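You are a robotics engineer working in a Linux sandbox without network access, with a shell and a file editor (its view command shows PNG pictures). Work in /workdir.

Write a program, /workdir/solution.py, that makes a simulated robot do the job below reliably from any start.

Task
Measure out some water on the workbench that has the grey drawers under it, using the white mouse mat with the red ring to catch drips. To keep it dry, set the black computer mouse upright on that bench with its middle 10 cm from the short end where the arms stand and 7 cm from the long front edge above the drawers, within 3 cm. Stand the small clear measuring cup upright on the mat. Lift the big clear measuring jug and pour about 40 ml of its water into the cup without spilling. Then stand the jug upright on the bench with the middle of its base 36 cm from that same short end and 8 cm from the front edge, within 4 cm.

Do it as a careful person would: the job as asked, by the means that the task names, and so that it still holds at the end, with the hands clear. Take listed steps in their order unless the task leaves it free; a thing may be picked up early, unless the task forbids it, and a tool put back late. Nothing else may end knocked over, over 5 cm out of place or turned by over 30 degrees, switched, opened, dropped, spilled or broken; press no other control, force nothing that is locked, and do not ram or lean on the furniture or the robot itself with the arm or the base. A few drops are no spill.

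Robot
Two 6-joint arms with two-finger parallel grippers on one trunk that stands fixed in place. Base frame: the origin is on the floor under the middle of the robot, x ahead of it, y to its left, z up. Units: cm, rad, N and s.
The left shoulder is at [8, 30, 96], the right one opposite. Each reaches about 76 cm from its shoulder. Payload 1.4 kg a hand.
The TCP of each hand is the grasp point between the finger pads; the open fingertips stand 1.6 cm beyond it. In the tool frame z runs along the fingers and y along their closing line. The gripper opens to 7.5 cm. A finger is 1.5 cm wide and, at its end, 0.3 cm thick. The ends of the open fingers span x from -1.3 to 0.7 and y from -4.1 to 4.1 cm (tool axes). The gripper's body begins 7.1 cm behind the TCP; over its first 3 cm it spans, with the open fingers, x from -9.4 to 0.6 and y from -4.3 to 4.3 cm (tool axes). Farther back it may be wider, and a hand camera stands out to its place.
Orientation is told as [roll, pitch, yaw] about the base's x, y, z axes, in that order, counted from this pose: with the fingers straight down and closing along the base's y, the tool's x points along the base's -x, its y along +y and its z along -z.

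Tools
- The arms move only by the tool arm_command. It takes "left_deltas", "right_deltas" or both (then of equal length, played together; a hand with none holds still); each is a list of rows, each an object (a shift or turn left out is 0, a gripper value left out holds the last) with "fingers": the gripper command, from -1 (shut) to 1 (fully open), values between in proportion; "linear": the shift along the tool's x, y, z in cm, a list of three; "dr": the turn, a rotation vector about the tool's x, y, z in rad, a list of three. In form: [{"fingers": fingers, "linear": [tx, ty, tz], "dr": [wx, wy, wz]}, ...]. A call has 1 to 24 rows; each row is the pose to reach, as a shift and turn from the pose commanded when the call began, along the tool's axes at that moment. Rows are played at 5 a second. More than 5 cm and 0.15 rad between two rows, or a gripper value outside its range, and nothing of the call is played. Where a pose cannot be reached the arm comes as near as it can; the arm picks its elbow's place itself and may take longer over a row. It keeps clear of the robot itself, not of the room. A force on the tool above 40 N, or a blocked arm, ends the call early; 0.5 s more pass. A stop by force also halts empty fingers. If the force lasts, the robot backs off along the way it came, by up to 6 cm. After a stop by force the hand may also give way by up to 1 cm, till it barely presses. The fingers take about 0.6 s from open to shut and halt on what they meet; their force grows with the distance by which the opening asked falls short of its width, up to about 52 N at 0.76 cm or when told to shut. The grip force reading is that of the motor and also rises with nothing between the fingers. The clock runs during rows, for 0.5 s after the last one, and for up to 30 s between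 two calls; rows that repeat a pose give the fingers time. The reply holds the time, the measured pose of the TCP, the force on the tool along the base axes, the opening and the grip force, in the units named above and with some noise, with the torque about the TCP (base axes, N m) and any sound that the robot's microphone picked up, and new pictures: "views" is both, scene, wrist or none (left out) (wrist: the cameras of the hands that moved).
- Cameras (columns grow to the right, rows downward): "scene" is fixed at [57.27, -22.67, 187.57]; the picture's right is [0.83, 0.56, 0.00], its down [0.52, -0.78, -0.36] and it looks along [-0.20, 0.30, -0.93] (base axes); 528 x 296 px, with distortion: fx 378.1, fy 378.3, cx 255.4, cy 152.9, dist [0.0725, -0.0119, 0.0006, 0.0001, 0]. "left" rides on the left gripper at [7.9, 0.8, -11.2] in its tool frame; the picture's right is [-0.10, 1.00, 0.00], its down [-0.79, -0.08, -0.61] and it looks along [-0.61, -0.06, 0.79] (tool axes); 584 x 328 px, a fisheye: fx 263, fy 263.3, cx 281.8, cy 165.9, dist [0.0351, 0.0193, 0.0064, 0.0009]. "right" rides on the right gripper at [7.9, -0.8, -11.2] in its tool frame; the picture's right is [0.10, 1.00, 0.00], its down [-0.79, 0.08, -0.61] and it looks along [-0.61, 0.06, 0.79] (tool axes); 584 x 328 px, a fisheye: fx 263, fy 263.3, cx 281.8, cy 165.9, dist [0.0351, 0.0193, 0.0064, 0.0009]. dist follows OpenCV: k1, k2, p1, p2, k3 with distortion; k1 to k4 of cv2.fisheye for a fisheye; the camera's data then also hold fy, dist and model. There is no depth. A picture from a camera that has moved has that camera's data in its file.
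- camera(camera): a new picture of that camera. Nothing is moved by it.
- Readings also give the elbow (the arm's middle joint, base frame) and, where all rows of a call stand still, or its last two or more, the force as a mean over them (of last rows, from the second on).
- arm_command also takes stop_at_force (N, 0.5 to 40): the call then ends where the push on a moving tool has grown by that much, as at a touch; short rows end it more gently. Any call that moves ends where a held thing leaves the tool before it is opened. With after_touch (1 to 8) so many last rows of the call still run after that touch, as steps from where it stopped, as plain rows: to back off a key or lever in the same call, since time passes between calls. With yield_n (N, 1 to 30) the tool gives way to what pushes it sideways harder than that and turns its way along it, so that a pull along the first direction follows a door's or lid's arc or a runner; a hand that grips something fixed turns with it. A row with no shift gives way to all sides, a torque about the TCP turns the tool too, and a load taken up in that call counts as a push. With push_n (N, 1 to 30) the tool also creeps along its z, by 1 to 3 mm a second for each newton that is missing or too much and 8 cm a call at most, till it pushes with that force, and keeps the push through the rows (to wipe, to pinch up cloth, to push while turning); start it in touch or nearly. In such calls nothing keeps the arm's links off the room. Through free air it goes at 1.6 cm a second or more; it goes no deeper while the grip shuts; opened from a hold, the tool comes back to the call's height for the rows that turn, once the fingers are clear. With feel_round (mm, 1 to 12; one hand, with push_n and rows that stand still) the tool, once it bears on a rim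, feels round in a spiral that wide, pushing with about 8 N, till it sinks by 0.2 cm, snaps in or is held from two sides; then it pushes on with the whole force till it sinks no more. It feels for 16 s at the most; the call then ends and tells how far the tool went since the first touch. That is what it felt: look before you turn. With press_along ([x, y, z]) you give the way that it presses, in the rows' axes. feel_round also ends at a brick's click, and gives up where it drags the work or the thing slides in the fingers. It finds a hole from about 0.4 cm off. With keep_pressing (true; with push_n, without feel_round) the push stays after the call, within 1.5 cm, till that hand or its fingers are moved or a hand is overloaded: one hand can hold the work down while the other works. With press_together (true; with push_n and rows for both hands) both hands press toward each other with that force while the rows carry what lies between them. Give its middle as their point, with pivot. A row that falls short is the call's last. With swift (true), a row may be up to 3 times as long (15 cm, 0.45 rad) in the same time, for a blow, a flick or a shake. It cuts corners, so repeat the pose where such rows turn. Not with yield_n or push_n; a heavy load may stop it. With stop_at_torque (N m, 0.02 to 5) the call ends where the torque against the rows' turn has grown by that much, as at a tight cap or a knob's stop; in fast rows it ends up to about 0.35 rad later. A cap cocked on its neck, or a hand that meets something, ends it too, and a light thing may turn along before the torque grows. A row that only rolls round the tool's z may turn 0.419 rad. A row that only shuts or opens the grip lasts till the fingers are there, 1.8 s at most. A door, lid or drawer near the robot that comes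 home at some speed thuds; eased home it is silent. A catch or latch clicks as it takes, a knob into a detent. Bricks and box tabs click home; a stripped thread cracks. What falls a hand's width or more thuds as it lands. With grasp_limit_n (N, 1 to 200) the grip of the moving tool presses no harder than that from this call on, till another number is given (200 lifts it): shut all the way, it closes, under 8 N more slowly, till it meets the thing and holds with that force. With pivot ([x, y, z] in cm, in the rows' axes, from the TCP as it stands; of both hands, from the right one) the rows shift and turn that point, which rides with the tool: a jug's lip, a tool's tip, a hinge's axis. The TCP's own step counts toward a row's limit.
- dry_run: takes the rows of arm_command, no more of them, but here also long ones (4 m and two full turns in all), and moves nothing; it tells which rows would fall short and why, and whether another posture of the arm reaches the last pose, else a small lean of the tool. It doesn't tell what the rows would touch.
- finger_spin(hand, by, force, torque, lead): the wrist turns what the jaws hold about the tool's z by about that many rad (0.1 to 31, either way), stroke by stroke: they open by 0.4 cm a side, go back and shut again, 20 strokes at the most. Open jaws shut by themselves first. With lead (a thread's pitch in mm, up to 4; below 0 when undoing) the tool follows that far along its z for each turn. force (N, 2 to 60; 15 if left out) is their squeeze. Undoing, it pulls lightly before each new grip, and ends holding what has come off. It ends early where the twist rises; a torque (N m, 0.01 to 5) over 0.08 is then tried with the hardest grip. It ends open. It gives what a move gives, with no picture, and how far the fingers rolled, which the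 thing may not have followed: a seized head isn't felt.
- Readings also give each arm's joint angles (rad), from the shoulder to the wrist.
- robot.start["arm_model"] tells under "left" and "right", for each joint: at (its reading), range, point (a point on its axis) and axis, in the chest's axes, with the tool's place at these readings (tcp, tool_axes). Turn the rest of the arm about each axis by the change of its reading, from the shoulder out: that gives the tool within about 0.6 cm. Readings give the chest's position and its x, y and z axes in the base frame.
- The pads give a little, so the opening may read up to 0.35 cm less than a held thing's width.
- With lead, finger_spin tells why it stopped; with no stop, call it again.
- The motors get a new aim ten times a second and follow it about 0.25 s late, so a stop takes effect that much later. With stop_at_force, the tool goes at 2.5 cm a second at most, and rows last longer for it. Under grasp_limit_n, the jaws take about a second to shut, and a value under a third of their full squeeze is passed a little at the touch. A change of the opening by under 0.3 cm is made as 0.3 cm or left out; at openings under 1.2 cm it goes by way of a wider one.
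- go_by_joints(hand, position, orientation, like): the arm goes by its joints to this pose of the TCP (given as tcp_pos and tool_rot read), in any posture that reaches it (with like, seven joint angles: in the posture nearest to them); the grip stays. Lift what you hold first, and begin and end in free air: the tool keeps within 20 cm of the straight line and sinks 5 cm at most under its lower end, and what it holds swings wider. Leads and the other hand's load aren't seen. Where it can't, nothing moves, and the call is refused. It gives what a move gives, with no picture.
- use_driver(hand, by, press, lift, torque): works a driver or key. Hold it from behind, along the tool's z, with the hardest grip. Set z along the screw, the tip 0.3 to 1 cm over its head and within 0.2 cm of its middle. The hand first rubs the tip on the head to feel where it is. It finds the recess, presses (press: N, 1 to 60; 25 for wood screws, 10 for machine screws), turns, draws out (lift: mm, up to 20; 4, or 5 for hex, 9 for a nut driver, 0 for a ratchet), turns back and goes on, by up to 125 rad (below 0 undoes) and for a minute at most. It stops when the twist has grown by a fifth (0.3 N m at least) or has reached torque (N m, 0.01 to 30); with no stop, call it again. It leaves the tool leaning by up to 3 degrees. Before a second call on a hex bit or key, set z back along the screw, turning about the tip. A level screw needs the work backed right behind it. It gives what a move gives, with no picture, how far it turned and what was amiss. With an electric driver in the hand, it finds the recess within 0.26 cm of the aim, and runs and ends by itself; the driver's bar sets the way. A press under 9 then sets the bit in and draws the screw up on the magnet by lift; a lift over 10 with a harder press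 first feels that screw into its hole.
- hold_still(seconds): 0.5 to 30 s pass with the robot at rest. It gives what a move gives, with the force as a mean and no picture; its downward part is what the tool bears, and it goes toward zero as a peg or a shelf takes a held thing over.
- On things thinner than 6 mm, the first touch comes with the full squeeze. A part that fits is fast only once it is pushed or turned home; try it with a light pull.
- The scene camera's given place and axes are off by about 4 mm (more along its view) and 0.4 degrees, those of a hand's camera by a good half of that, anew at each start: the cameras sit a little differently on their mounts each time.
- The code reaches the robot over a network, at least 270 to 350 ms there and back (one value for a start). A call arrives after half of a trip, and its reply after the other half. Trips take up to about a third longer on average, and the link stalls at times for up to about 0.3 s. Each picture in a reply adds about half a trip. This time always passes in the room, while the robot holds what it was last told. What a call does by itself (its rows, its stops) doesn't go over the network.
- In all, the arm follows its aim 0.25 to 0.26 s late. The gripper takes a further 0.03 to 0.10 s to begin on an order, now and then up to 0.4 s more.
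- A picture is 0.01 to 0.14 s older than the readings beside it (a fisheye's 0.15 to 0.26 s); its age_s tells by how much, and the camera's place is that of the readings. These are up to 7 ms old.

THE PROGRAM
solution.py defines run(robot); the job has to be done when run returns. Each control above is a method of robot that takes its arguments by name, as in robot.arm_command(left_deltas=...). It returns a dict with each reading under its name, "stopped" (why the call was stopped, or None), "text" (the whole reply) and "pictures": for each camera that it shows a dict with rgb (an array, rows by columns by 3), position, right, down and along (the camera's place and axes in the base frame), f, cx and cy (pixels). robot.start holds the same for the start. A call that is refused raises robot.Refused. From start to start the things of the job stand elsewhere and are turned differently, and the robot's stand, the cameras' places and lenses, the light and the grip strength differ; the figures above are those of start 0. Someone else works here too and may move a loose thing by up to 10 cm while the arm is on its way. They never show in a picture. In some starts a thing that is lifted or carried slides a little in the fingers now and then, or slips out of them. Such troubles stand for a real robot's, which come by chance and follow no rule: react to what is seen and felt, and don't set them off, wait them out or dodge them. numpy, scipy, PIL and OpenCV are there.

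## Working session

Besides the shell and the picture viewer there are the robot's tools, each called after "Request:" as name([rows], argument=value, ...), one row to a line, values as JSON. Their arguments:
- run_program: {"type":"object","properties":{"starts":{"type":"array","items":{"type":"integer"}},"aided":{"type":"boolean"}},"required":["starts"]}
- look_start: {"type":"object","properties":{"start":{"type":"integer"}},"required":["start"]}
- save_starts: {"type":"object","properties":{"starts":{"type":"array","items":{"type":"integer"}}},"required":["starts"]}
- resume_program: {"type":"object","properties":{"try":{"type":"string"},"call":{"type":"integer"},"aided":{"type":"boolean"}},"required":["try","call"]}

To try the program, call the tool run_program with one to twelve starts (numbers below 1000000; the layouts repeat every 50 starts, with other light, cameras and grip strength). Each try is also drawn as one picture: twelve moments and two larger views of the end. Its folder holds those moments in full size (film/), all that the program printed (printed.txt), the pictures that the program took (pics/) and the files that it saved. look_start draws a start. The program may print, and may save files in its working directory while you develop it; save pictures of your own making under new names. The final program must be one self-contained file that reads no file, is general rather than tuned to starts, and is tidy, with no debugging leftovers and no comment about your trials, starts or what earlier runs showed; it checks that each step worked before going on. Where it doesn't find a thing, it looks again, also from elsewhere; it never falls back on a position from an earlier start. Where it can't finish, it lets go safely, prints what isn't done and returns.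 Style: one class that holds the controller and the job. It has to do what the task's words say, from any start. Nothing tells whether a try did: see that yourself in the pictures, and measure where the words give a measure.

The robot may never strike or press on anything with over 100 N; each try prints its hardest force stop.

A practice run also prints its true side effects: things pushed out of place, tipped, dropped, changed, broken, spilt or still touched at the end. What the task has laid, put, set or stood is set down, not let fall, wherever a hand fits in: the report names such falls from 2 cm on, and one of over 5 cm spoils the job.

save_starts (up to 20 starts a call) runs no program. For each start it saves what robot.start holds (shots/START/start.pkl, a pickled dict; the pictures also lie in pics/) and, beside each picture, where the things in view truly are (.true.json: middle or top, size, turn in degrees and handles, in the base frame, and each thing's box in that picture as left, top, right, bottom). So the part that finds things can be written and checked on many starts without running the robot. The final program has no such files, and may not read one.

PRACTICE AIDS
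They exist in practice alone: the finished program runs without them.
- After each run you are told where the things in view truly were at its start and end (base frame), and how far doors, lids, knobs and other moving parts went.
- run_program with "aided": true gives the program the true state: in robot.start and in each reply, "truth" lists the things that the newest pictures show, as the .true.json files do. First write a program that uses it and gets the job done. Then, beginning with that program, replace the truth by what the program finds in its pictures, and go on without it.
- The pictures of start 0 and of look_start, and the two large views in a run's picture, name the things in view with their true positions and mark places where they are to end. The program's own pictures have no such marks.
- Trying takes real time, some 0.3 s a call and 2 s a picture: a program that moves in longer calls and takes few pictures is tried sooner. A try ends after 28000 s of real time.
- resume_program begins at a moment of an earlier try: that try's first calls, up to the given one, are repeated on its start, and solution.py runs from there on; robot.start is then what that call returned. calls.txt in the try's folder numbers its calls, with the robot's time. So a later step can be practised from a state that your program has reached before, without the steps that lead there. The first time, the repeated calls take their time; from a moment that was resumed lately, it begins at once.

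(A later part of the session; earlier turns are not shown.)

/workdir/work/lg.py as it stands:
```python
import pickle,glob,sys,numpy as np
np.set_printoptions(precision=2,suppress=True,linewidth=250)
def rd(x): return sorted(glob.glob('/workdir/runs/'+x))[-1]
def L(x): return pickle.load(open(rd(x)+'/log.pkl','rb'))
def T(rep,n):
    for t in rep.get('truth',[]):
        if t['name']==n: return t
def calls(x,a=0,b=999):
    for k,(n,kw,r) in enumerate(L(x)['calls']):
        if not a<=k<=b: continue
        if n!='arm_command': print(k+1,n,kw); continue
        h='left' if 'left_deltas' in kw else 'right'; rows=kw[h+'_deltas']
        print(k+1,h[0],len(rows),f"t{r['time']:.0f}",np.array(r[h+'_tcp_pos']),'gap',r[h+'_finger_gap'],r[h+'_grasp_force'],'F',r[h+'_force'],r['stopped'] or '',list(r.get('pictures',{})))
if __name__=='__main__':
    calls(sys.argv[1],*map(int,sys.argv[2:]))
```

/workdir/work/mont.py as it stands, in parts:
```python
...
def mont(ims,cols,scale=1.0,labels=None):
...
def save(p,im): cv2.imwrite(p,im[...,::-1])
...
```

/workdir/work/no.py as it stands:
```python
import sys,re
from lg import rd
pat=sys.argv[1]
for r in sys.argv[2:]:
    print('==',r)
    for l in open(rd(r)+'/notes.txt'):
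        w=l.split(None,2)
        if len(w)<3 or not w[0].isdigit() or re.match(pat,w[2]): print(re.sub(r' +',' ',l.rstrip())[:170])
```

View /workdir/runs/023_start17/film.png

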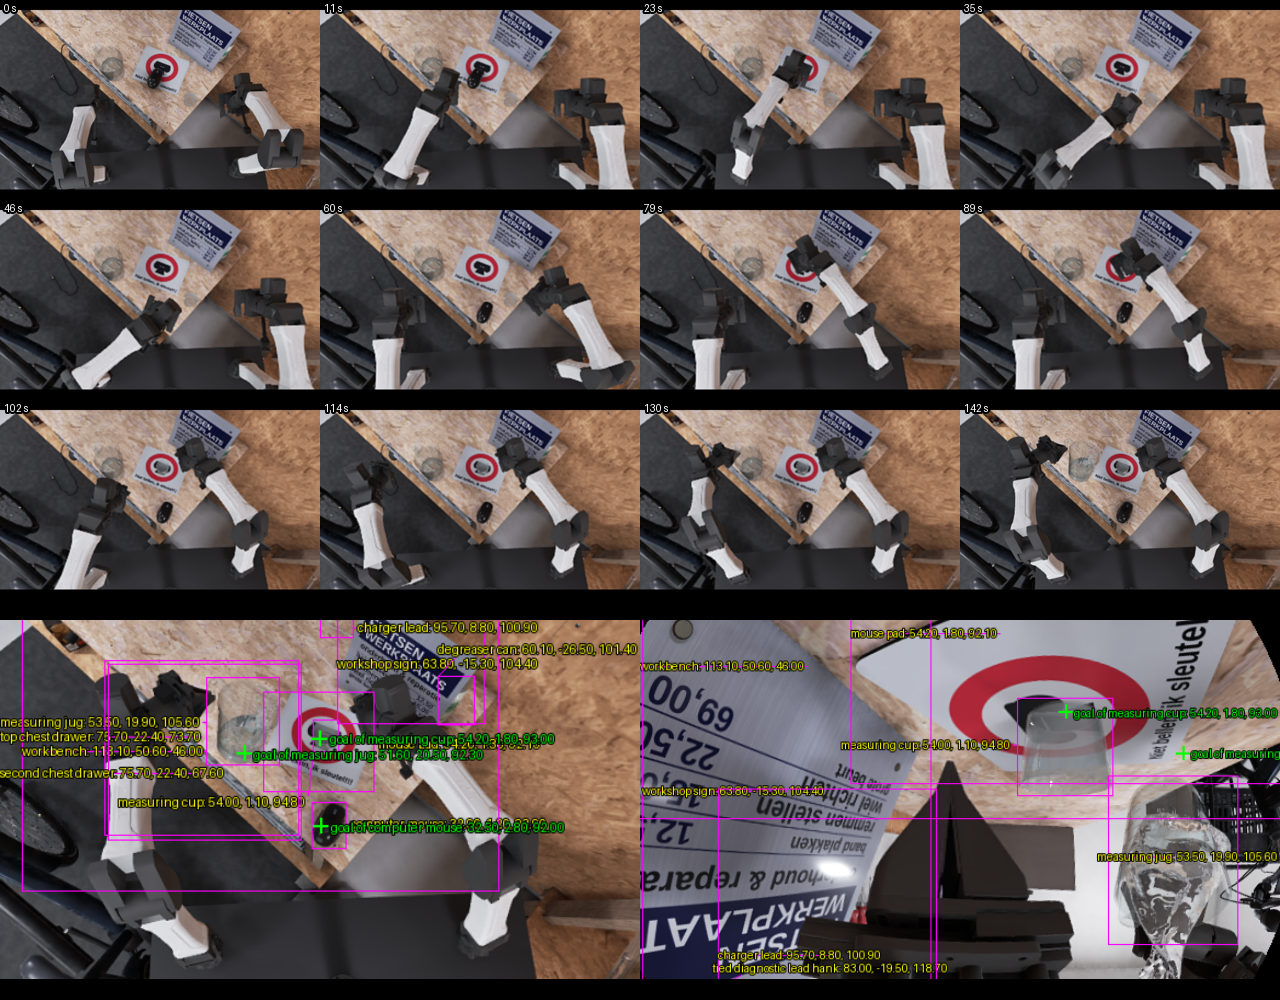

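Request:
resume_program(try="018_start17", call=82, aided=true)

```text
start 17: the program ran to its end; ended at 341 s after 137 calls; force stops 0; side effects: none; picture: runs/024_start17/film.png
truly, at the start (base frame, cm): computer mouse middle [49.6, 4.9, 94.2], turned -117.0 degrees; workbench right end top [36.1, 4.9, 92.0], turned -135.0 degrees; measuring cup middle [37.8, -10.7, 94.5], turned -15.0 degrees; mouse pad middle [54.2, 1.8, 92.1], turned -115.0 degrees; measuring jug middle [55.2, 25.5, 99.2], turned 44.0 degrees; workbench middle [113.1, 50.6, 46.0], turned -135.0 degrees; degreaser can middle [60.1, -26.5, 101.4], turned -75.0 degrees; workshop sign middle [63.8, -15.3, 104.4], turned -132.0 degrees; vice handle middle [-4.0, -50.6, 96.1], turned to 3960.0 degrees (shut 0.0, open 6300.0)
truly, at the end (base frame, cm): computer mouse middle [32.9, 1.2, 93.9], turned -117.0 degrees; workbench right end top [36.1, 4.9, 92.0], turned -135.0 degrees; measuring cup middle [54.0, 1.1, 94.8], turned -16.0 degrees; mouse pad middle [54.2, 1.7, 92.1], turned -115.0 degrees; measuring jug middle [52.7, 20.5, 99.4], turned 46.0 degrees; workbench middle [113.1, 50.6, 46.0], turned -135.0 degrees; degreaser can middle [60.1, -26.5, 101.4], turned -75.0 degrees; workshop sign middle [63.8, -15.3, 104.4], turned -132.0 degrees; vice handle middle [-4.0, -50.6, 96.1], turned to 3960.0 degrees (shut 0.0, open 6300.0)
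truly, parts that move: vice handle turns from 0 (shut) to 6300 (open) degrees: 3960 at the start, 3960 to 3960 on the way, 3960 at the end; top chest drawer slides from 0 (shut) to 380 (open) mm: 0 at the start, 0 to 0 on the way, 0 at the end; second chest drawer slides from 0 (shut) to 380 (open) mm: 0 at the start, 0 to 0 on the way, 0 at the end; rear brake lever turns from 0 (shut) to 13 (open) degrees: -0 at the start, -0 to -0 on the way, -0 at the end; gear shifter turns from 0 (shut) to 60 (open) degrees: 0 at the start, 0 to 0 on the way, 0 at the end; third chest drawer slides from 0 (shut) to 380 (open) mm: 0 at the start, 0 to 0 on the way, 0 at the end
True True 39.29085212089635
```

```bash
cd /workdir/work; python no.py 'trouble|track|jug|calm|miss|grip' 024_start17 | cut -c1-140; python - <<'E'
from lg import *; from mont import *
g=L('024_start17')
for k,(n,kw,r) in enumerate(g['calls']):
    t=T(r,'measuring jug') if r.get('pictures') else None
    if t and 82<=k<112: print(k+1,t['centre'],t['tilt'],t['yaw'],end=' | ')
ims=[r['pictures']['right']['rgb'][::-1,::-1] for n,kw,r in g['calls'][82:] if 'right' in r.get('pictures',{})][:3]+[r['pictures']['scene']['rgb'] for n,kw,r in g['calls'][82:] if 'scene' in r.get('pictures',{})][1:4]
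save('a.png',mont(ims,3,0.85))
E
```

```text
== 024_start17
86 t153 track 0.00 [81. 89. 91. 84. 47. 42. 42.] [-0.16 0.14 -1.93] [-10.26 0.61 -0.36]
86 t153 trouble the jug has slid in the fingers
90 t158 track 0.00 [ 86. 100. 94. 95. 48. 37. 30.] [ 0.05 0.28 -1.94] [-10.65 1.1 -0.13]
101 t174 jug put [ 58.43 26.46 100.78] [-0.28 0.75 0.69 -0.54 -0.15 -0.11]
111 t190 jug wide 0.73 [51.92 19.81 92. ]
117 t202 jug 0.95 [51.52 19.91 92. ] 5.80 0.25 45.00
117 t202 grip plan 74 3 6.63
119 t208 jug near 0.85 [ 0.15 -0.3 0. ]
122 t212 jug near 0.85 [ 0.15 -0.15 0. ]
128 t222 jug taken 0.97 [58.45 26.39 98.92]
134 t229 track 0.00 [82. 27. 66. 80. 77. 77. 37.] [0.02 0.15 0.3 ] [2.22 1.34 0.49]
140 t244 track 30.00 [53. 38. 49. 50. 42. 49. 30.] [-0.17 0.57 -0.53] [1.56 2.79 2.3 ]
143 t248 track 41.00 [46. 37. 34. 48. 39. 41. 36.] [ 0.07 0.8 -0.7 ] [-2.99 2.39 -0.14]
146 t251 track 47.00 [45. 26. 32. 45. 41. 33. 33.] [ 0.16 0.55 -0.98] [-3.23 0.76 0.95]
194 t294 calm 39.29
199 t308 track 0.00 [85. 71. 84. 87. 76. 39. 31.] [ 0.04 0.48 -1.06] [-3.99 2.1 0.16]
208 t322 jug put [58.41 26.21 99.73] [-0.12 1.32 0.09 0.43 -0.03 -0.35]
215 t333 jug stands 0.84 [ 0.05 -0.1 0. ]
85 [53.1, 20.4, 102.0] 11 46.0 | 86 [53.1, 20.4, 102.0] 11 46.0 | 89 [52.8, 20.2, 103.7] 2 46.0 | 90 [52.8, 20.2, 103.7] 2 46.0 | 101 [52.7, 20.7, 99.5] 0 46.0 | 107 [52.8, 21.0, 99.4] 2 46.0 | 108 [52.8, 21.0, 99.4] 2 46.0 | 109 [52.8, 21.0, 99.4] 2 46.0 | 111 [52.8, 21.0, 99.4] 2 46.0 | 
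```

View /workdir/work/a.png

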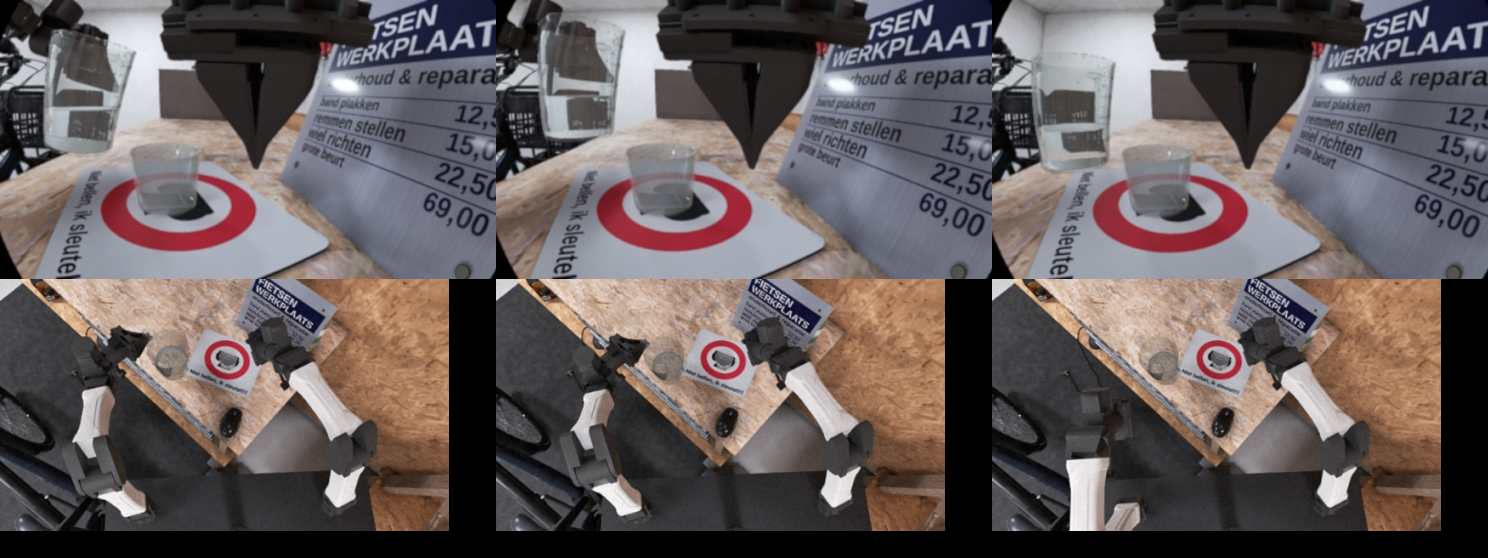

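```bash
cd /workdir/work; wc -l vis.py job.py sol.py mk.py wrap.py; cat mk.py wrap.py; cat vis.py
```

```text
   402 vis.py
   763 job.py
  1167 sol.py
     1 mk.py
    45 wrap.py
  2378 total
open('/workdir/work/sol.py','w').write(open('/workdir/work/vis.py').read()+'\n\n'+open('/workdir/work/job.py').read())
import pickle,traceback,time,numpy as np,sol
from types import SimpleNamespace
np.set_printoptions(precision=2,suppress=True,linewidth=250)
class Proxy:
    """logs calls; replays the first n calls from an earlier log"""
    def __init__(s,robot,old=None,n=0):
        s.r=robot; s.old=old; s.n=n; s.calls=[]; s.start=old['start'] if old else robot.start
        s.Refused=getattr(robot,'Refused',RuntimeError)
    def __getattr__(s,name):
        def f(**kw):
            k=len(s.calls)
            if k<s.n:
                assert s.old['calls'][k][0]==name,(k,name,s.old['calls'][k][0]); rep=s.old['calls'][k][2]
            elif s.r is None: raise StopIteration
            else: rep=getattr(s.r,name)(**kw)
            s.calls.append((name,kw,rep)); return rep
        return f
def isview(x): return isinstance(x,SimpleNamespace) and hasattr(x,'rgb')
def strip(x):
    if isview(x): return SimpleNamespace(**{k:v for k,v in vars(x).items() if k not in('log','lit')})
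    if isinstance(x,(list,tuple)): return type(x)(strip(y) for y in x)
    if isinstance(x,SimpleNamespace): return SimpleNamespace(**vars(x))
    return x
def fmt(x):
    if isview(x): return ''
    if isinstance(x,(list,tuple)): return ' '.join(fmt(y) for y in x)
    if isinstance(x,SimpleNamespace): return ''
    if isinstance(x,np.ndarray) and x.ndim>1: return ''
    if isinstance(x,(float,np.floating)): return f'{x:.2f}'
    return str(x)
def go(robot,old=None,n=0,cls=None,save=True):
    if old: old=pickle.load(open(f'/workdir/runs/{old}/log.pkl','rb'))
    P=Proxy(robot,old,n); notes=[]; lines=[]
    class J(cls or sol.Job):
        def note(s,*a):
            notes.append((len(P.calls),)+strip(a))
            if a[0]!='errors': lines.append(f"{len(P.calls)} t{s.reply.get('time',0):.0f} "+fmt(a))
    j=None
    try: j=J(P); j.run()
    except StopIteration: pass
    except Exception: lines.append(traceback.format_exc()); print(lines[-1][-150:])
    if save:
        open('notes.txt','w').write('\n'.join(lines)+'\n')
        pickle.dump(dict(start=P.start,calls=P.calls,notes=notes),open('log.pkl','wb'))
    return j,notes,lines
from contextlib import suppress
from functools import partial
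from types import SimpleNamespace

import cv2
import numpy as np
from scipy.ndimage import gaussian_filter1d, maximum_filter1d, uniform_filter1d
from scipy.optimize import least_squares
from scipy.spatial.transform import Rotation

DEG = np.pi / 180
UP = np.array([0.0, 0.0, 1.0])
BENCH_Z = 92.0
MAT_Z = BENCH_Z + 0.3
MAT_HALF = np.array([11.85, 9.35])
MAT = np.array([[x * MAT_HALF[0], y * MAT_HALF[1], 0] for x in (-1, 1) for y in (-1, 1)])
RING_RADIUS = 6.9
LIGHT_AND_HUE = np.array([[1 / 3, 2, -1], [1 / 3, 0, 2], [1 / 3, -2, -1]])
WALL_GREYS = np.array([[light, warmth, 0.0] for light in (0.5, 0.7) for warmth in (-0.06, 0.1)])


def rot(vector):
    return Rotation.from_rotvec(vector).as_matrix()


def rotvec(matrix):
    return Rotation.from_matrix(matrix).as_rotvec()


def heading(angle):
    return np.array([np.cos(angle), np.sin(angle), 0.0])


def bearing(vector):
    return np.arctan2(vector[1], vector[0])


def between(a, b):
    return np.arccos(np.clip(a @ b, -1, 1))


def unit(vectors):
    return vectors / np.maximum(np.linalg.norm(vectors, axis=-1, keepdims=True), 1e-9)


def rings(sections, power=2.0, count=72):
    """Points of a solid given as (half length, half width, height) sections, ellipses or fuller."""
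    a = np.linspace(0, 2 * np.pi, count, endpoint=False)
    x, y = (np.sign(c) * abs(c) ** (2 / power) for c in (np.cos(a), np.sin(a)))
    return np.vstack([np.c_[rx * x, ry * y, np.full(count, z)] for rx, ry, z in sections])


def make_view(picture):
    rgb = picture["rgb"]
    axes = np.array([picture["right"], picture["down"], picture["along"]], float).T
    log = np.log(rgb.astype(np.float32) + 12)
    light = cv2.GaussianBlur(rgb.max(2).astype(np.float32), (0, 0), 1.0)
    return SimpleNamespace(
        rgb=rgb, log=log, p=np.array(picture["position"], float), R=Rotation.from_matrix(axes).as_matrix(),
        f=np.array([picture["f"], picture["fy"]]), c=np.array([picture["cx"], picture["cy"]]),
        k=np.array(picture["dist"], float), fisheye=picture["model"] == "fisheye",
        warmest=float(np.percentile((log[..., 0] - log[..., 2])[light > np.percentile(light, 60)], 85)),
        lit=light > 0.38 * np.percentile(light, 95))


def lens(view, d):
    """Pixel of each direction given in the camera's axes."""
    x, y, z, k = d[..., 0], d[..., 1], d[..., 2], view.k
    if view.fisheye:
        r = np.hypot(x, y) + 1e-9
        t = np.arctan2(r, z)
        t2 = t * t
        g = t * (1 + t2 * (k[0] + t2 * (k[1] + t2 * (k[2] + t2 * k[3])))) / r
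        a, b = x * g, y * g
    else:
        x, y = x / z, y / z
        r2 = np.minimum(x * x + y * y, 2.5)
        g = 1 + r2 * (k[0] + r2 * (k[1] + r2 * k[4]))
        a = x * g + 2 * k[2] * x * y + k[3] * (r2 + 2 * x * x)
        b = y * g + k[2] * (r2 + 2 * y * y) + 2 * k[3] * x * y
    return np.stack([a, b], -1) * view.f + view.c


def project(view, points):
    return lens(view, (points - view.p) @ view.R)


def sample(view, image, points, method=cv2.INTER_LINEAR):
    """The image's values where the view shows these points; NaN outside the picture."""
    uv = project(view, points).astype(np.float32).reshape(-1, points.shape[-2], 2)
    parts = [cv2.remap(image, uv[i:i + 30000], None, method, borderValue=(np.nan,) * 4)
             for i in range(0, len(uv), 30000)]
    return np.concatenate(parts).reshape(points.shape[:-1] + image.shape[2:])


def outline(view, cloud, count=96):
    """Evenly spaced points on a convex body's outline as the view sees it, and their outward normals."""
    rays = cloud - view.p
    ahead = unit(rays.mean(0))
    across = unit(np.cross(ahead, [0.48, 0.6, 0.64]))
    flat = (rays / (rays @ ahead)[:, None]) @ np.array([across, np.cross(ahead, across)]).T
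    hull = cv2.convexHull((1000 * flat).astype(np.float32), returnPoints=False)[:, 0]
    hull = np.r_[hull, hull[0]]
    run = np.r_[0, np.cumsum(np.linalg.norm(np.diff(flat[hull], axis=0), axis=1))]
    at = np.linspace(0, run[-1], count, endpoint=False)
    points = np.stack([np.interp(at, run, cloud[hull, i]) for i in range(3)], 1)
    normals = unit(np.cross(np.roll(points, -1, 0) - np.roll(points, 1, 0), points - view.p))
    return points, normals * np.sign(((points - cloud.mean(0)) * normals).sum(1, keepdims=True))


def tone(view, blur, kind):
    """The image in which a black thing, a body of water or a clear wall shows best."""
    def soft(image):
        return cv2.GaussianBlur(image.astype(np.float32), (0, 0), max(blur, 0.6))

    if kind == "wall":
        return soft(view.rgb @ LIGHT_AND_HUE / np.percentile(view.rgb[..., 1], 90))
    if kind == "water":
        image = (view.log.mean(2) + np.minimum(view.log[..., 0] - view.log[..., 2], view.warmest)) / 0.2
        return np.where(view.lit, soft(image), np.float32("nan"))
    light = view.log.max(2)
    return soft(np.clip((light - np.percentile(light, 90) + 1.15) / 0.6, 0, 1))


def edge_score(view, image, cloud, shifts, reach, kind=None):
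    """For each shift of the body, how well the image changes across its outline as that kind of thing makes it.

    A clear wall draws what lies behind it toward grey; the other kinds are darker than their background."""
    points, normals = outline(view, cloud)
    moved = points + shifts[:, None]
    outer, inner = (sample(view, image, moved + side * reach * normals) for side in (1, -1))
    if kind == "wall":
        outer, inner = (x.reshape(len(shifts), 32, -1, 3).mean(2) for x in (outer, inner))
        bare = ((inner - outer) ** 2).sum(2)
        veiled = ((inner - 0.65 * outer - 0.35 * WALL_GREYS[:, None, None]) ** 2).sum(3)
        return np.nan_to_num(np.where(inner[..., 0] < 0.3, -0.7, (bare - veiled) / (bare + veiled + 0.01))).mean(2).max(0)
    step = np.clip(np.nan_to_num(outer - inner), -2, 2).reshape(len(shifts), 16, -1).mean(2)
    score = np.clip(step, -1, 1).mean(1)
    if kind == "black":
        score -= np.nan_to_num(sample(view, image, moved - 0.35 * (points - points.mean(0)))).mean(1)
    return score


def grid(half, step):
    a = np.arange(-half, half + step / 2, step)
    return np.stack(np.meshgrid(a, a, [0.0]), -1).reshape(-1, 3)


def top_view(view, image, origin, angle, a, b):
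    """The image laid flat at the origin's height: rows along `angle`, columns to the right of it."""
    return sample(view, image, origin + a[:, None, None] * heading(angle) + b[None, :, None] * heading(angle - 90 * DEG))


def find_ring(view):
    """How well a red ring fits at the mat's height, and its middle."""
    red = np.clip(view.log[..., 0] - view.log[..., 1] - 0.45, 0, 0.4) * view.lit * 2.5
    a, b = np.arange(10, 100, 0.5), np.arange(-50, 50, 0.5)
    top = np.nan_to_num(top_view(view, red.astype(np.float32), MAT_Z * UP, 0, a, b))
    r = np.linalg.norm(grid(10, 0.5), axis=1).reshape(41, 41)
    ring = abs(r - RING_RADIUS) < 0.7
    rest = (abs(r - RING_RADIUS) > 1.6) & (r < 10)
    fit = cv2.filter2D(top, -1, ring / ring.sum() - rest / rest.sum())
    i, j = np.unravel_index(fit.argmax(), fit.shape)
    return fit[i, j], np.array([a[i], -b[j], MAT_Z])


def find_mat(view):
    """How well the red ring fits, and the middle and the long axis of the white mat that bears it."""
    fit, centre = find_ring(view)
    colour = cv2.GaussianBlur(view.log[..., 0] - view.log[..., 2], (0, 0), 1.0) / 0.35
    angles = np.arange(-180, 0, 5) * DEG
    for half, step, reach in ((2.0, 0.5, 0.8), (0.6, 0.15, 0.35)):
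        shifts = grid(half, step)
        scores = np.array([edge_score(view, colour, MAT @ rot(t * UP).T + centre, shifts, reach) for t in angles])
        k, n = np.unravel_index(scores.argmax(), scores.shape)
        centre, angle = centre + shifts[n], angles[k]
        angles = angle + np.arange(-4, 4.1, 1) * DEG
    return fit, centre, angle


def wood_likeness(view, mat):
    """Image that is near 1 where the picture looks like the bench round the mat."""
    log = cv2.GaussianBlur(view.log, (0, 0), 0.7)
    looks = np.dstack([log.mean(2) / 0.45, (log[..., 0] - log[..., 2]) / 0.3])
    usual = np.nanmedian(sample(view, looks, mat + rings([(r, r, 0) for r in (16, 18, 20)])), 0)
    return np.exp(-((looks - usual) ** 2).sum(2)).astype(np.float32)


def find_bench(view, wood):
    """How well the top's outline fits, its corner between short end and front edge, and that edge's direction."""

    def best(angles, centre, half, step, reach):
        a = np.arange(-half - reach, half + 55, step)
        d = int(round(reach / step))
        n, short, long = int(2 * half / step) + d, int(35 / step), int(50 / step)
        found = []
        for angle in angles:
            top = top_view(view, wood, centre, angle, a, a)
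            end = np.nan_to_num(np.roll(top, -d, 0) - np.roll(top, d, 0)).cumsum(1)
            front = np.nan_to_num(np.roll(top, -d, 1) - np.roll(top, d, 1)).cumsum(0)
            score = end[d:n, d + short:n + short] - end[d:n, d:n] + front[d + long:n + long, d:n] - front[d:n, d:n]
            i, j = np.unravel_index(score.argmax(), score.shape)
            corner = centre + a[i + d] * heading(angle) + a[j + d] * heading(angle - 90 * DEG)
            found.append((score[i, j] / (short + long), corner, angle))
        return max(found, key=lambda item: item[0])

    _, corner, angle = best(np.arange(0, 91, 2) * DEG, np.array([25.0, 0.0, BENCH_Z]), 30, 0.5, 1.0)
    return best(angle + np.arange(-2, 2.1, 0.25) * DEG, corner, 1.5, 0.15, 0.45)


def pixel_rays(view):
    """The direction of every pixel of a fisheye picture, in the camera's axes."""
    h, w = view.rgb.shape[:2]
    a = (np.stack(np.meshgrid(np.arange(w), np.arange(h)), -1) - view.c) / view.f
    r = np.linalg.norm(a, axis=-1) + 1e-9
    t = np.linspace(0, 1.6, 400)
    t = np.interp(r, t * np.polyval(np.r_[view.k[::-1], 1], t * t), t)
    return np.dstack([a * (np.sin(t) / r)[..., None], np.cos(t)])


def grain(image, mask, blur):
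    """The fine pattern of an image within a mask."""
    weight = mask.astype(np.float32)
    image = np.where(mask, image, 0).astype(np.float32)
    fine, coarse = (cv2.GaussianBlur(image, (0, 0), s) / (cv2.GaussianBlur(weight, (0, 0), s) + 1e-4) for s in (blur, 6))
    return np.clip((fine - coarse) * weight, -0.1, 0.1)


def match_patches(drawn, seen, usable, size, reach):
    """Rows of (x, y, x found, y found, likeness) for the patches of `drawn` that recur in `seen`."""
    seen = cv2.copyMakeBorder(seen, reach, reach, reach, reach, cv2.BORDER_CONSTANT)
    found = []
    for y in range(size, drawn.shape[0] - size, size):
        for x in range(size + 6, drawn.shape[1] - size - 6, size):
            patch = np.s_[y - size:y + size + 1, x - size:x + size + 1]
            if not usable[y, x] or usable[patch].mean() < 0.6:
                continue
            near = seen[y - size:y + size + 1 + 2 * reach, x - size:x + size + 1 + 2 * reach]
            fit = cv2.matchTemplate(near, drawn[patch], cv2.TM_CCOEFF_NORMED)
            _, peak, _, (i, j) = cv2.minMaxLoc(fit)
            if peak > 0.45 and 0 < i < 2 * reach and 0 < j < 2 * reach:
                di, dj = ((a - b) / (2 * (a + b - 2 * peak) - 1e-9)
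                          for a, b in ((fit[j, i - 1], fit[j, i + 1]), (fit[j - 1, i], fit[j + 1, i])))
                found.append((x, y, x + i - reach + di, y + j - reach + dj, peak))
    return np.array(found).reshape(-1, 5)


def register(view, scene, surface):
    """Correct a hand view's pose by the bench's pattern in the scene view; return the pose's information matrix."""
    rays, grey, pattern = pixel_rays(view), view.log.mean(2), scene.log.mean(2)
    pattern = np.where(scene.lit, pattern, np.nan).astype(np.float32)
    free = cv2.erode(view.lit.astype(np.uint8), np.ones((3, 3))) > 0
    p, R = view.p, view.R
    prior = np.repeat([1 / 1.5 ** 2, 1 / 0.08 ** 2], 3)
    trial = SimpleNamespace(**vars(view))
    for reach, blur, size in ((36, 1.6, 20), (10, 1.3, 14), (4, 1.0, 12), (3, 1.0, 12)):
        points, usable = surface(trial.p, rays @ trial.R.T)
        drawn = sample(scene, pattern, points, cv2.INTER_CUBIC)
        usable &= np.isfinite(drawn)
        found = match_patches(grain(drawn, usable, 0.7 * blur), grain(grey, free, blur), usable, size, reach)
        if len(found) < 8:
            return None
        slip = found[:, 2:4] - found[:, :2]
        apart = np.linalg.norm(slip[:, None] - slip, axis=2)
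        found = found[apart[((apart < 8) * found[:, 4] ** 2).sum(1).argmax()] < 16]
        world = points[found[:, 1].astype(int), found[:, 0].astype(int)]
        for spread in (30, 10, 5, 3, 2, 2) if reach > 10 else (4, 2, 1, 1, 1):
            uv = project(trial, world)
            error = found[:, 2:4] - uv
            nudged = [lens(view, (world - trial.p - 1e-4 * e[:3]) @ rot(1e-4 * e[3:]) @ trial.R) for e in np.eye(6)]
            jacobian = (np.stack(nudged, -1) - uv[..., None]) / 1e-4
            weight = found[:, 4] ** 2 / (1 + (error ** 2).sum(1) / spread ** 2)
            information = np.einsum("n,nki,nkj->ij", weight, jacobian, jacobian) + np.diag(prior)
            pull = np.einsum("n,nki,nk->i", weight, jacobian, error) - prior * np.r_[trial.p - p, rotvec(trial.R @ R.T)]
            step = np.linalg.solve(information, pull)
            trial.p, trial.R = trial.p + step[:3], rot(step[3:]) @ trial.R
    view.agree = int((np.linalg.norm(error, axis=1) < 1.2).sum())
    if view.agree < 25:
        return None
    view.p, view.R = trial.p, trial.R
    return information


def search(views, cloud, kind, centre, half, step, angles=(0.0,), allowed=None, spare=0):
    """Best (score, place, angle) of a body standing within `half` of `centre`, by its outline in the views.

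    The `spare` views that show it worst are left out."""
    reach = max(0.16 if kind == "wall" else 0.25, 0.9 * step)
    images = [tone(v, 0.5 * reach * v.f[0] / np.linalg.norm(v.p - centre), kind) for v in views]
    places = centre + grid(half, step)
    if allowed is not None:
        places = places[allowed(places)]
    tiles = np.round((places - centre) / 9) @ [1000, 1, 0]
    best = (-1.0, centre, angles[0])
    for tile in np.unique(tiles):
        batch = places[tiles == tile]
        middle = batch.mean(0)
        for angle in angles:
            body = cloud @ rot(angle * UP).T + middle
            scores = [edge_score(v, im, body, batch - middle, reach, kind) for v, im in zip(views, images)]
            scores = np.sort(scores, 0)[spare:].mean(0)
            if scores.max() > best[0]:
                best = (scores.max(), batch[scores.argmax()], angle)
    return best


MOUSE = rings([(5.0, 2.7, 0.0), (5.2, 2.9, 1.1), (4.5, 2.8, 1.9), (3.5, 2.3, 2.7), (2.4, 1.6, 3.3), (1.0, 0.7, 3.7)], 2.5)
CUP = rings([(2.5, 2.5, 0.0), (3.0, 3.0, 5.0)])
JUG = rings([(4.7, 4.7, 0.0), (5.0, 5.0, 0.4), (5.95, 5.95, 14.5)])
JUG_RIM = rings([(5.95, 5.95, 14.5)], count=120)[12:-12]


FINGERS = np.array([[x, side * thick, z] for z, thick, top in ((1.6, 0.17, -1.3), (-1.0, 0.6, -3.5))
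                    for x in (top, 0.7) for side in (-1, 1)])
FINGERTIP = np.array([0.7, 0.0, 1.6])


def find_fingertip(view):
    """For a view placed in the tool's frame: how well the shut fingers fit, and the direction of their tip."""
    shifts = grid(1.2, 0.04)[:, ::-1]
    scores = edge_score(view, tone(view, 0.6, "black"), FINGERS, shifts, 0.12)
    return scores.max(), unit((FINGERTIP + shifts[scores.argmax()] - view.p) @ view.R)


def jug_radius(height):
    return 5.0 + height / 14.5


def water_disc(level):
    return rings([(jug_radius(level) - 0.15, jug_radius(level) - 0.15, level)])


def handle_scores(view, axis, angles):
    """For each direction of the jug's handle, how clearly the view shows the two sides of its bar there."""
    bars = axis + HANDLE_REACH * np.stack([np.cos(angles), np.sin(angles), 0 * angles], 1)
    across = unit(np.cross(bars - view.p, UP))
    radial = (across * unit(bars - axis)).sum(1)
    half = np.hypot(0.68 * radial, 1.1 * np.sqrt(1 - radial ** 2))[:, None]
    image = tone(view, 0.6, "water")
    heights = np.linspace(3.6, 11.6, 48)[:, None] * UP

    def column(offset):
        return sample(view, image, (bars + offset * across)[:, None] + heights)

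    sides = [np.clip(np.nan_to_num(column(s * (half + 0.2)) - column(s * (half - 0.17))), -0.6, 0.6).mean(1)
             for s in (-1, 1)]
    beside = abs(((bars - axis) * across).sum(1)) > 7.0
    return np.where(beside, np.minimum(*sides) + 0.25 * (sides[0] + sides[1]), 0)


def jug_contours(view, foot, R, level):
    """Short runs of points on the jug's outline, its rim and its water's edge, and their normals in this view."""
    points, normals = outline(view, JUG @ R.T + foot, 192)
    round_ = rings([(1, 1, 0)], count=120)
    rise = round_ @ R[2]
    height = (level - (jug_radius(0) - 0.15) * rise) / (R[2, 2] + rise / 14.5)
    water = (round_ * (jug_radius(height)[:, None] - 0.15) + height[:, None] * UP) @ R.T + foot
    curves = [JUG_RIM @ R.T + foot, water]
    kept = np.r_[(points - foot) @ R[:, 2] < 14.3, np.ones(len(JUG_RIM), bool), abs(height - 7) < 6.5]
    normals = np.vstack([normals] + [unit(np.cross(np.gradient(curve, axis=0), curve - view.p)) for curve in curves])
    return (x.reshape(-1, 6, 3)[kept.reshape(-1, 6).all(1)] for x in (np.vstack([points] + curves), normals))


def new_edges(view, bare, points, normals):
    """For each run of points: the edges up to 3 cm beside it that the view `bare` lacks."""
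    pixel = np.linalg.norm(points.mean((0, 1)) - view.p) / view.f[0] / 0.05
    across = points[:, :, None] + np.linspace(-3, 3, 121)[:, None] * normals[:, :, None]
    now, before = (pixel * gaussian_filter1d(sample(v, v.log, across).mean(1), pixel, axis=1, order=1)
                   for v in (view, bare))
    edges = np.minimum(np.linalg.norm(now - before, axis=2), 1.5 * np.linalg.norm(now, axis=2))
    usual = uniform_filter1d(np.nan_to_num(edges), int(12 * pixel) | 1, axis=1)
    return np.nan_to_num(np.clip(edges / (usual + 0.004) - 0.8, -0.5, 1.5)), points.mean(1), unit(normals.mean(1))


PLAY = np.array([0.45, 0.45, 0.6, 2.5 * DEG, 1.2 * DEG, 2.0 * DEG])


def slid(grip, foot, R, slip):
    """The jug's foot and axes after a shift along its axes and a turn about the point where it is gripped."""
    turn = rot(R @ slip[3:])
    return grip + R @ slip[:3] + turn @ (foot - grip), turn @ R


def fit_jug(pairs, grip, foot, R, volume, slip):
    """Best (score, slip) of the held jug near this slip, from pairs of views with and without it."""
    at, axes = slid(grip, foot, R, slip)
    level = jug_water(volume, axes)[1]
    edges, points, normals = (np.vstack(part) for part in zip(*(
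        new_edges(view, bare, *jug_contours(view, at, axes, level)) for view, bare in pairs)))
    offsets = np.c_[normals @ R, np.cross(points - grip, normals) @ R].T / 0.05
    steps, best = PLAY * np.random.default_rng(0).normal(size=(4000, 6)), np.zeros((1, 6))
    for scale, blur, keep in ((1.4, 5, 30), (0.6, 3, 20), (0.25, 2, 10), (0.1, 1, 1)):
        trials = np.resize(best, steps.shape) + scale * steps
        soft = gaussian_filter1d(maximum_filter1d(edges, 2 * blur - 1, axis=1), 0.5 * blur, axis=1)
        scores = soft[np.arange(len(soft)), np.clip(np.round(trials @ offsets + 60), 0, 120).astype(int)].sum(1)
        size = ((slip + trials) / PLAY) ** 2
        scores -= 0.8 * size[:, [0, 1, 4, 5]].sum(1) + 2.0 * np.log1p(0.4 * size[:, 2:4].sum(1))
        best = trials[np.argsort(-scores)[:keep]]
    return scores.max(), slip + best[0]


HANDLE_REACH = 9.5
```

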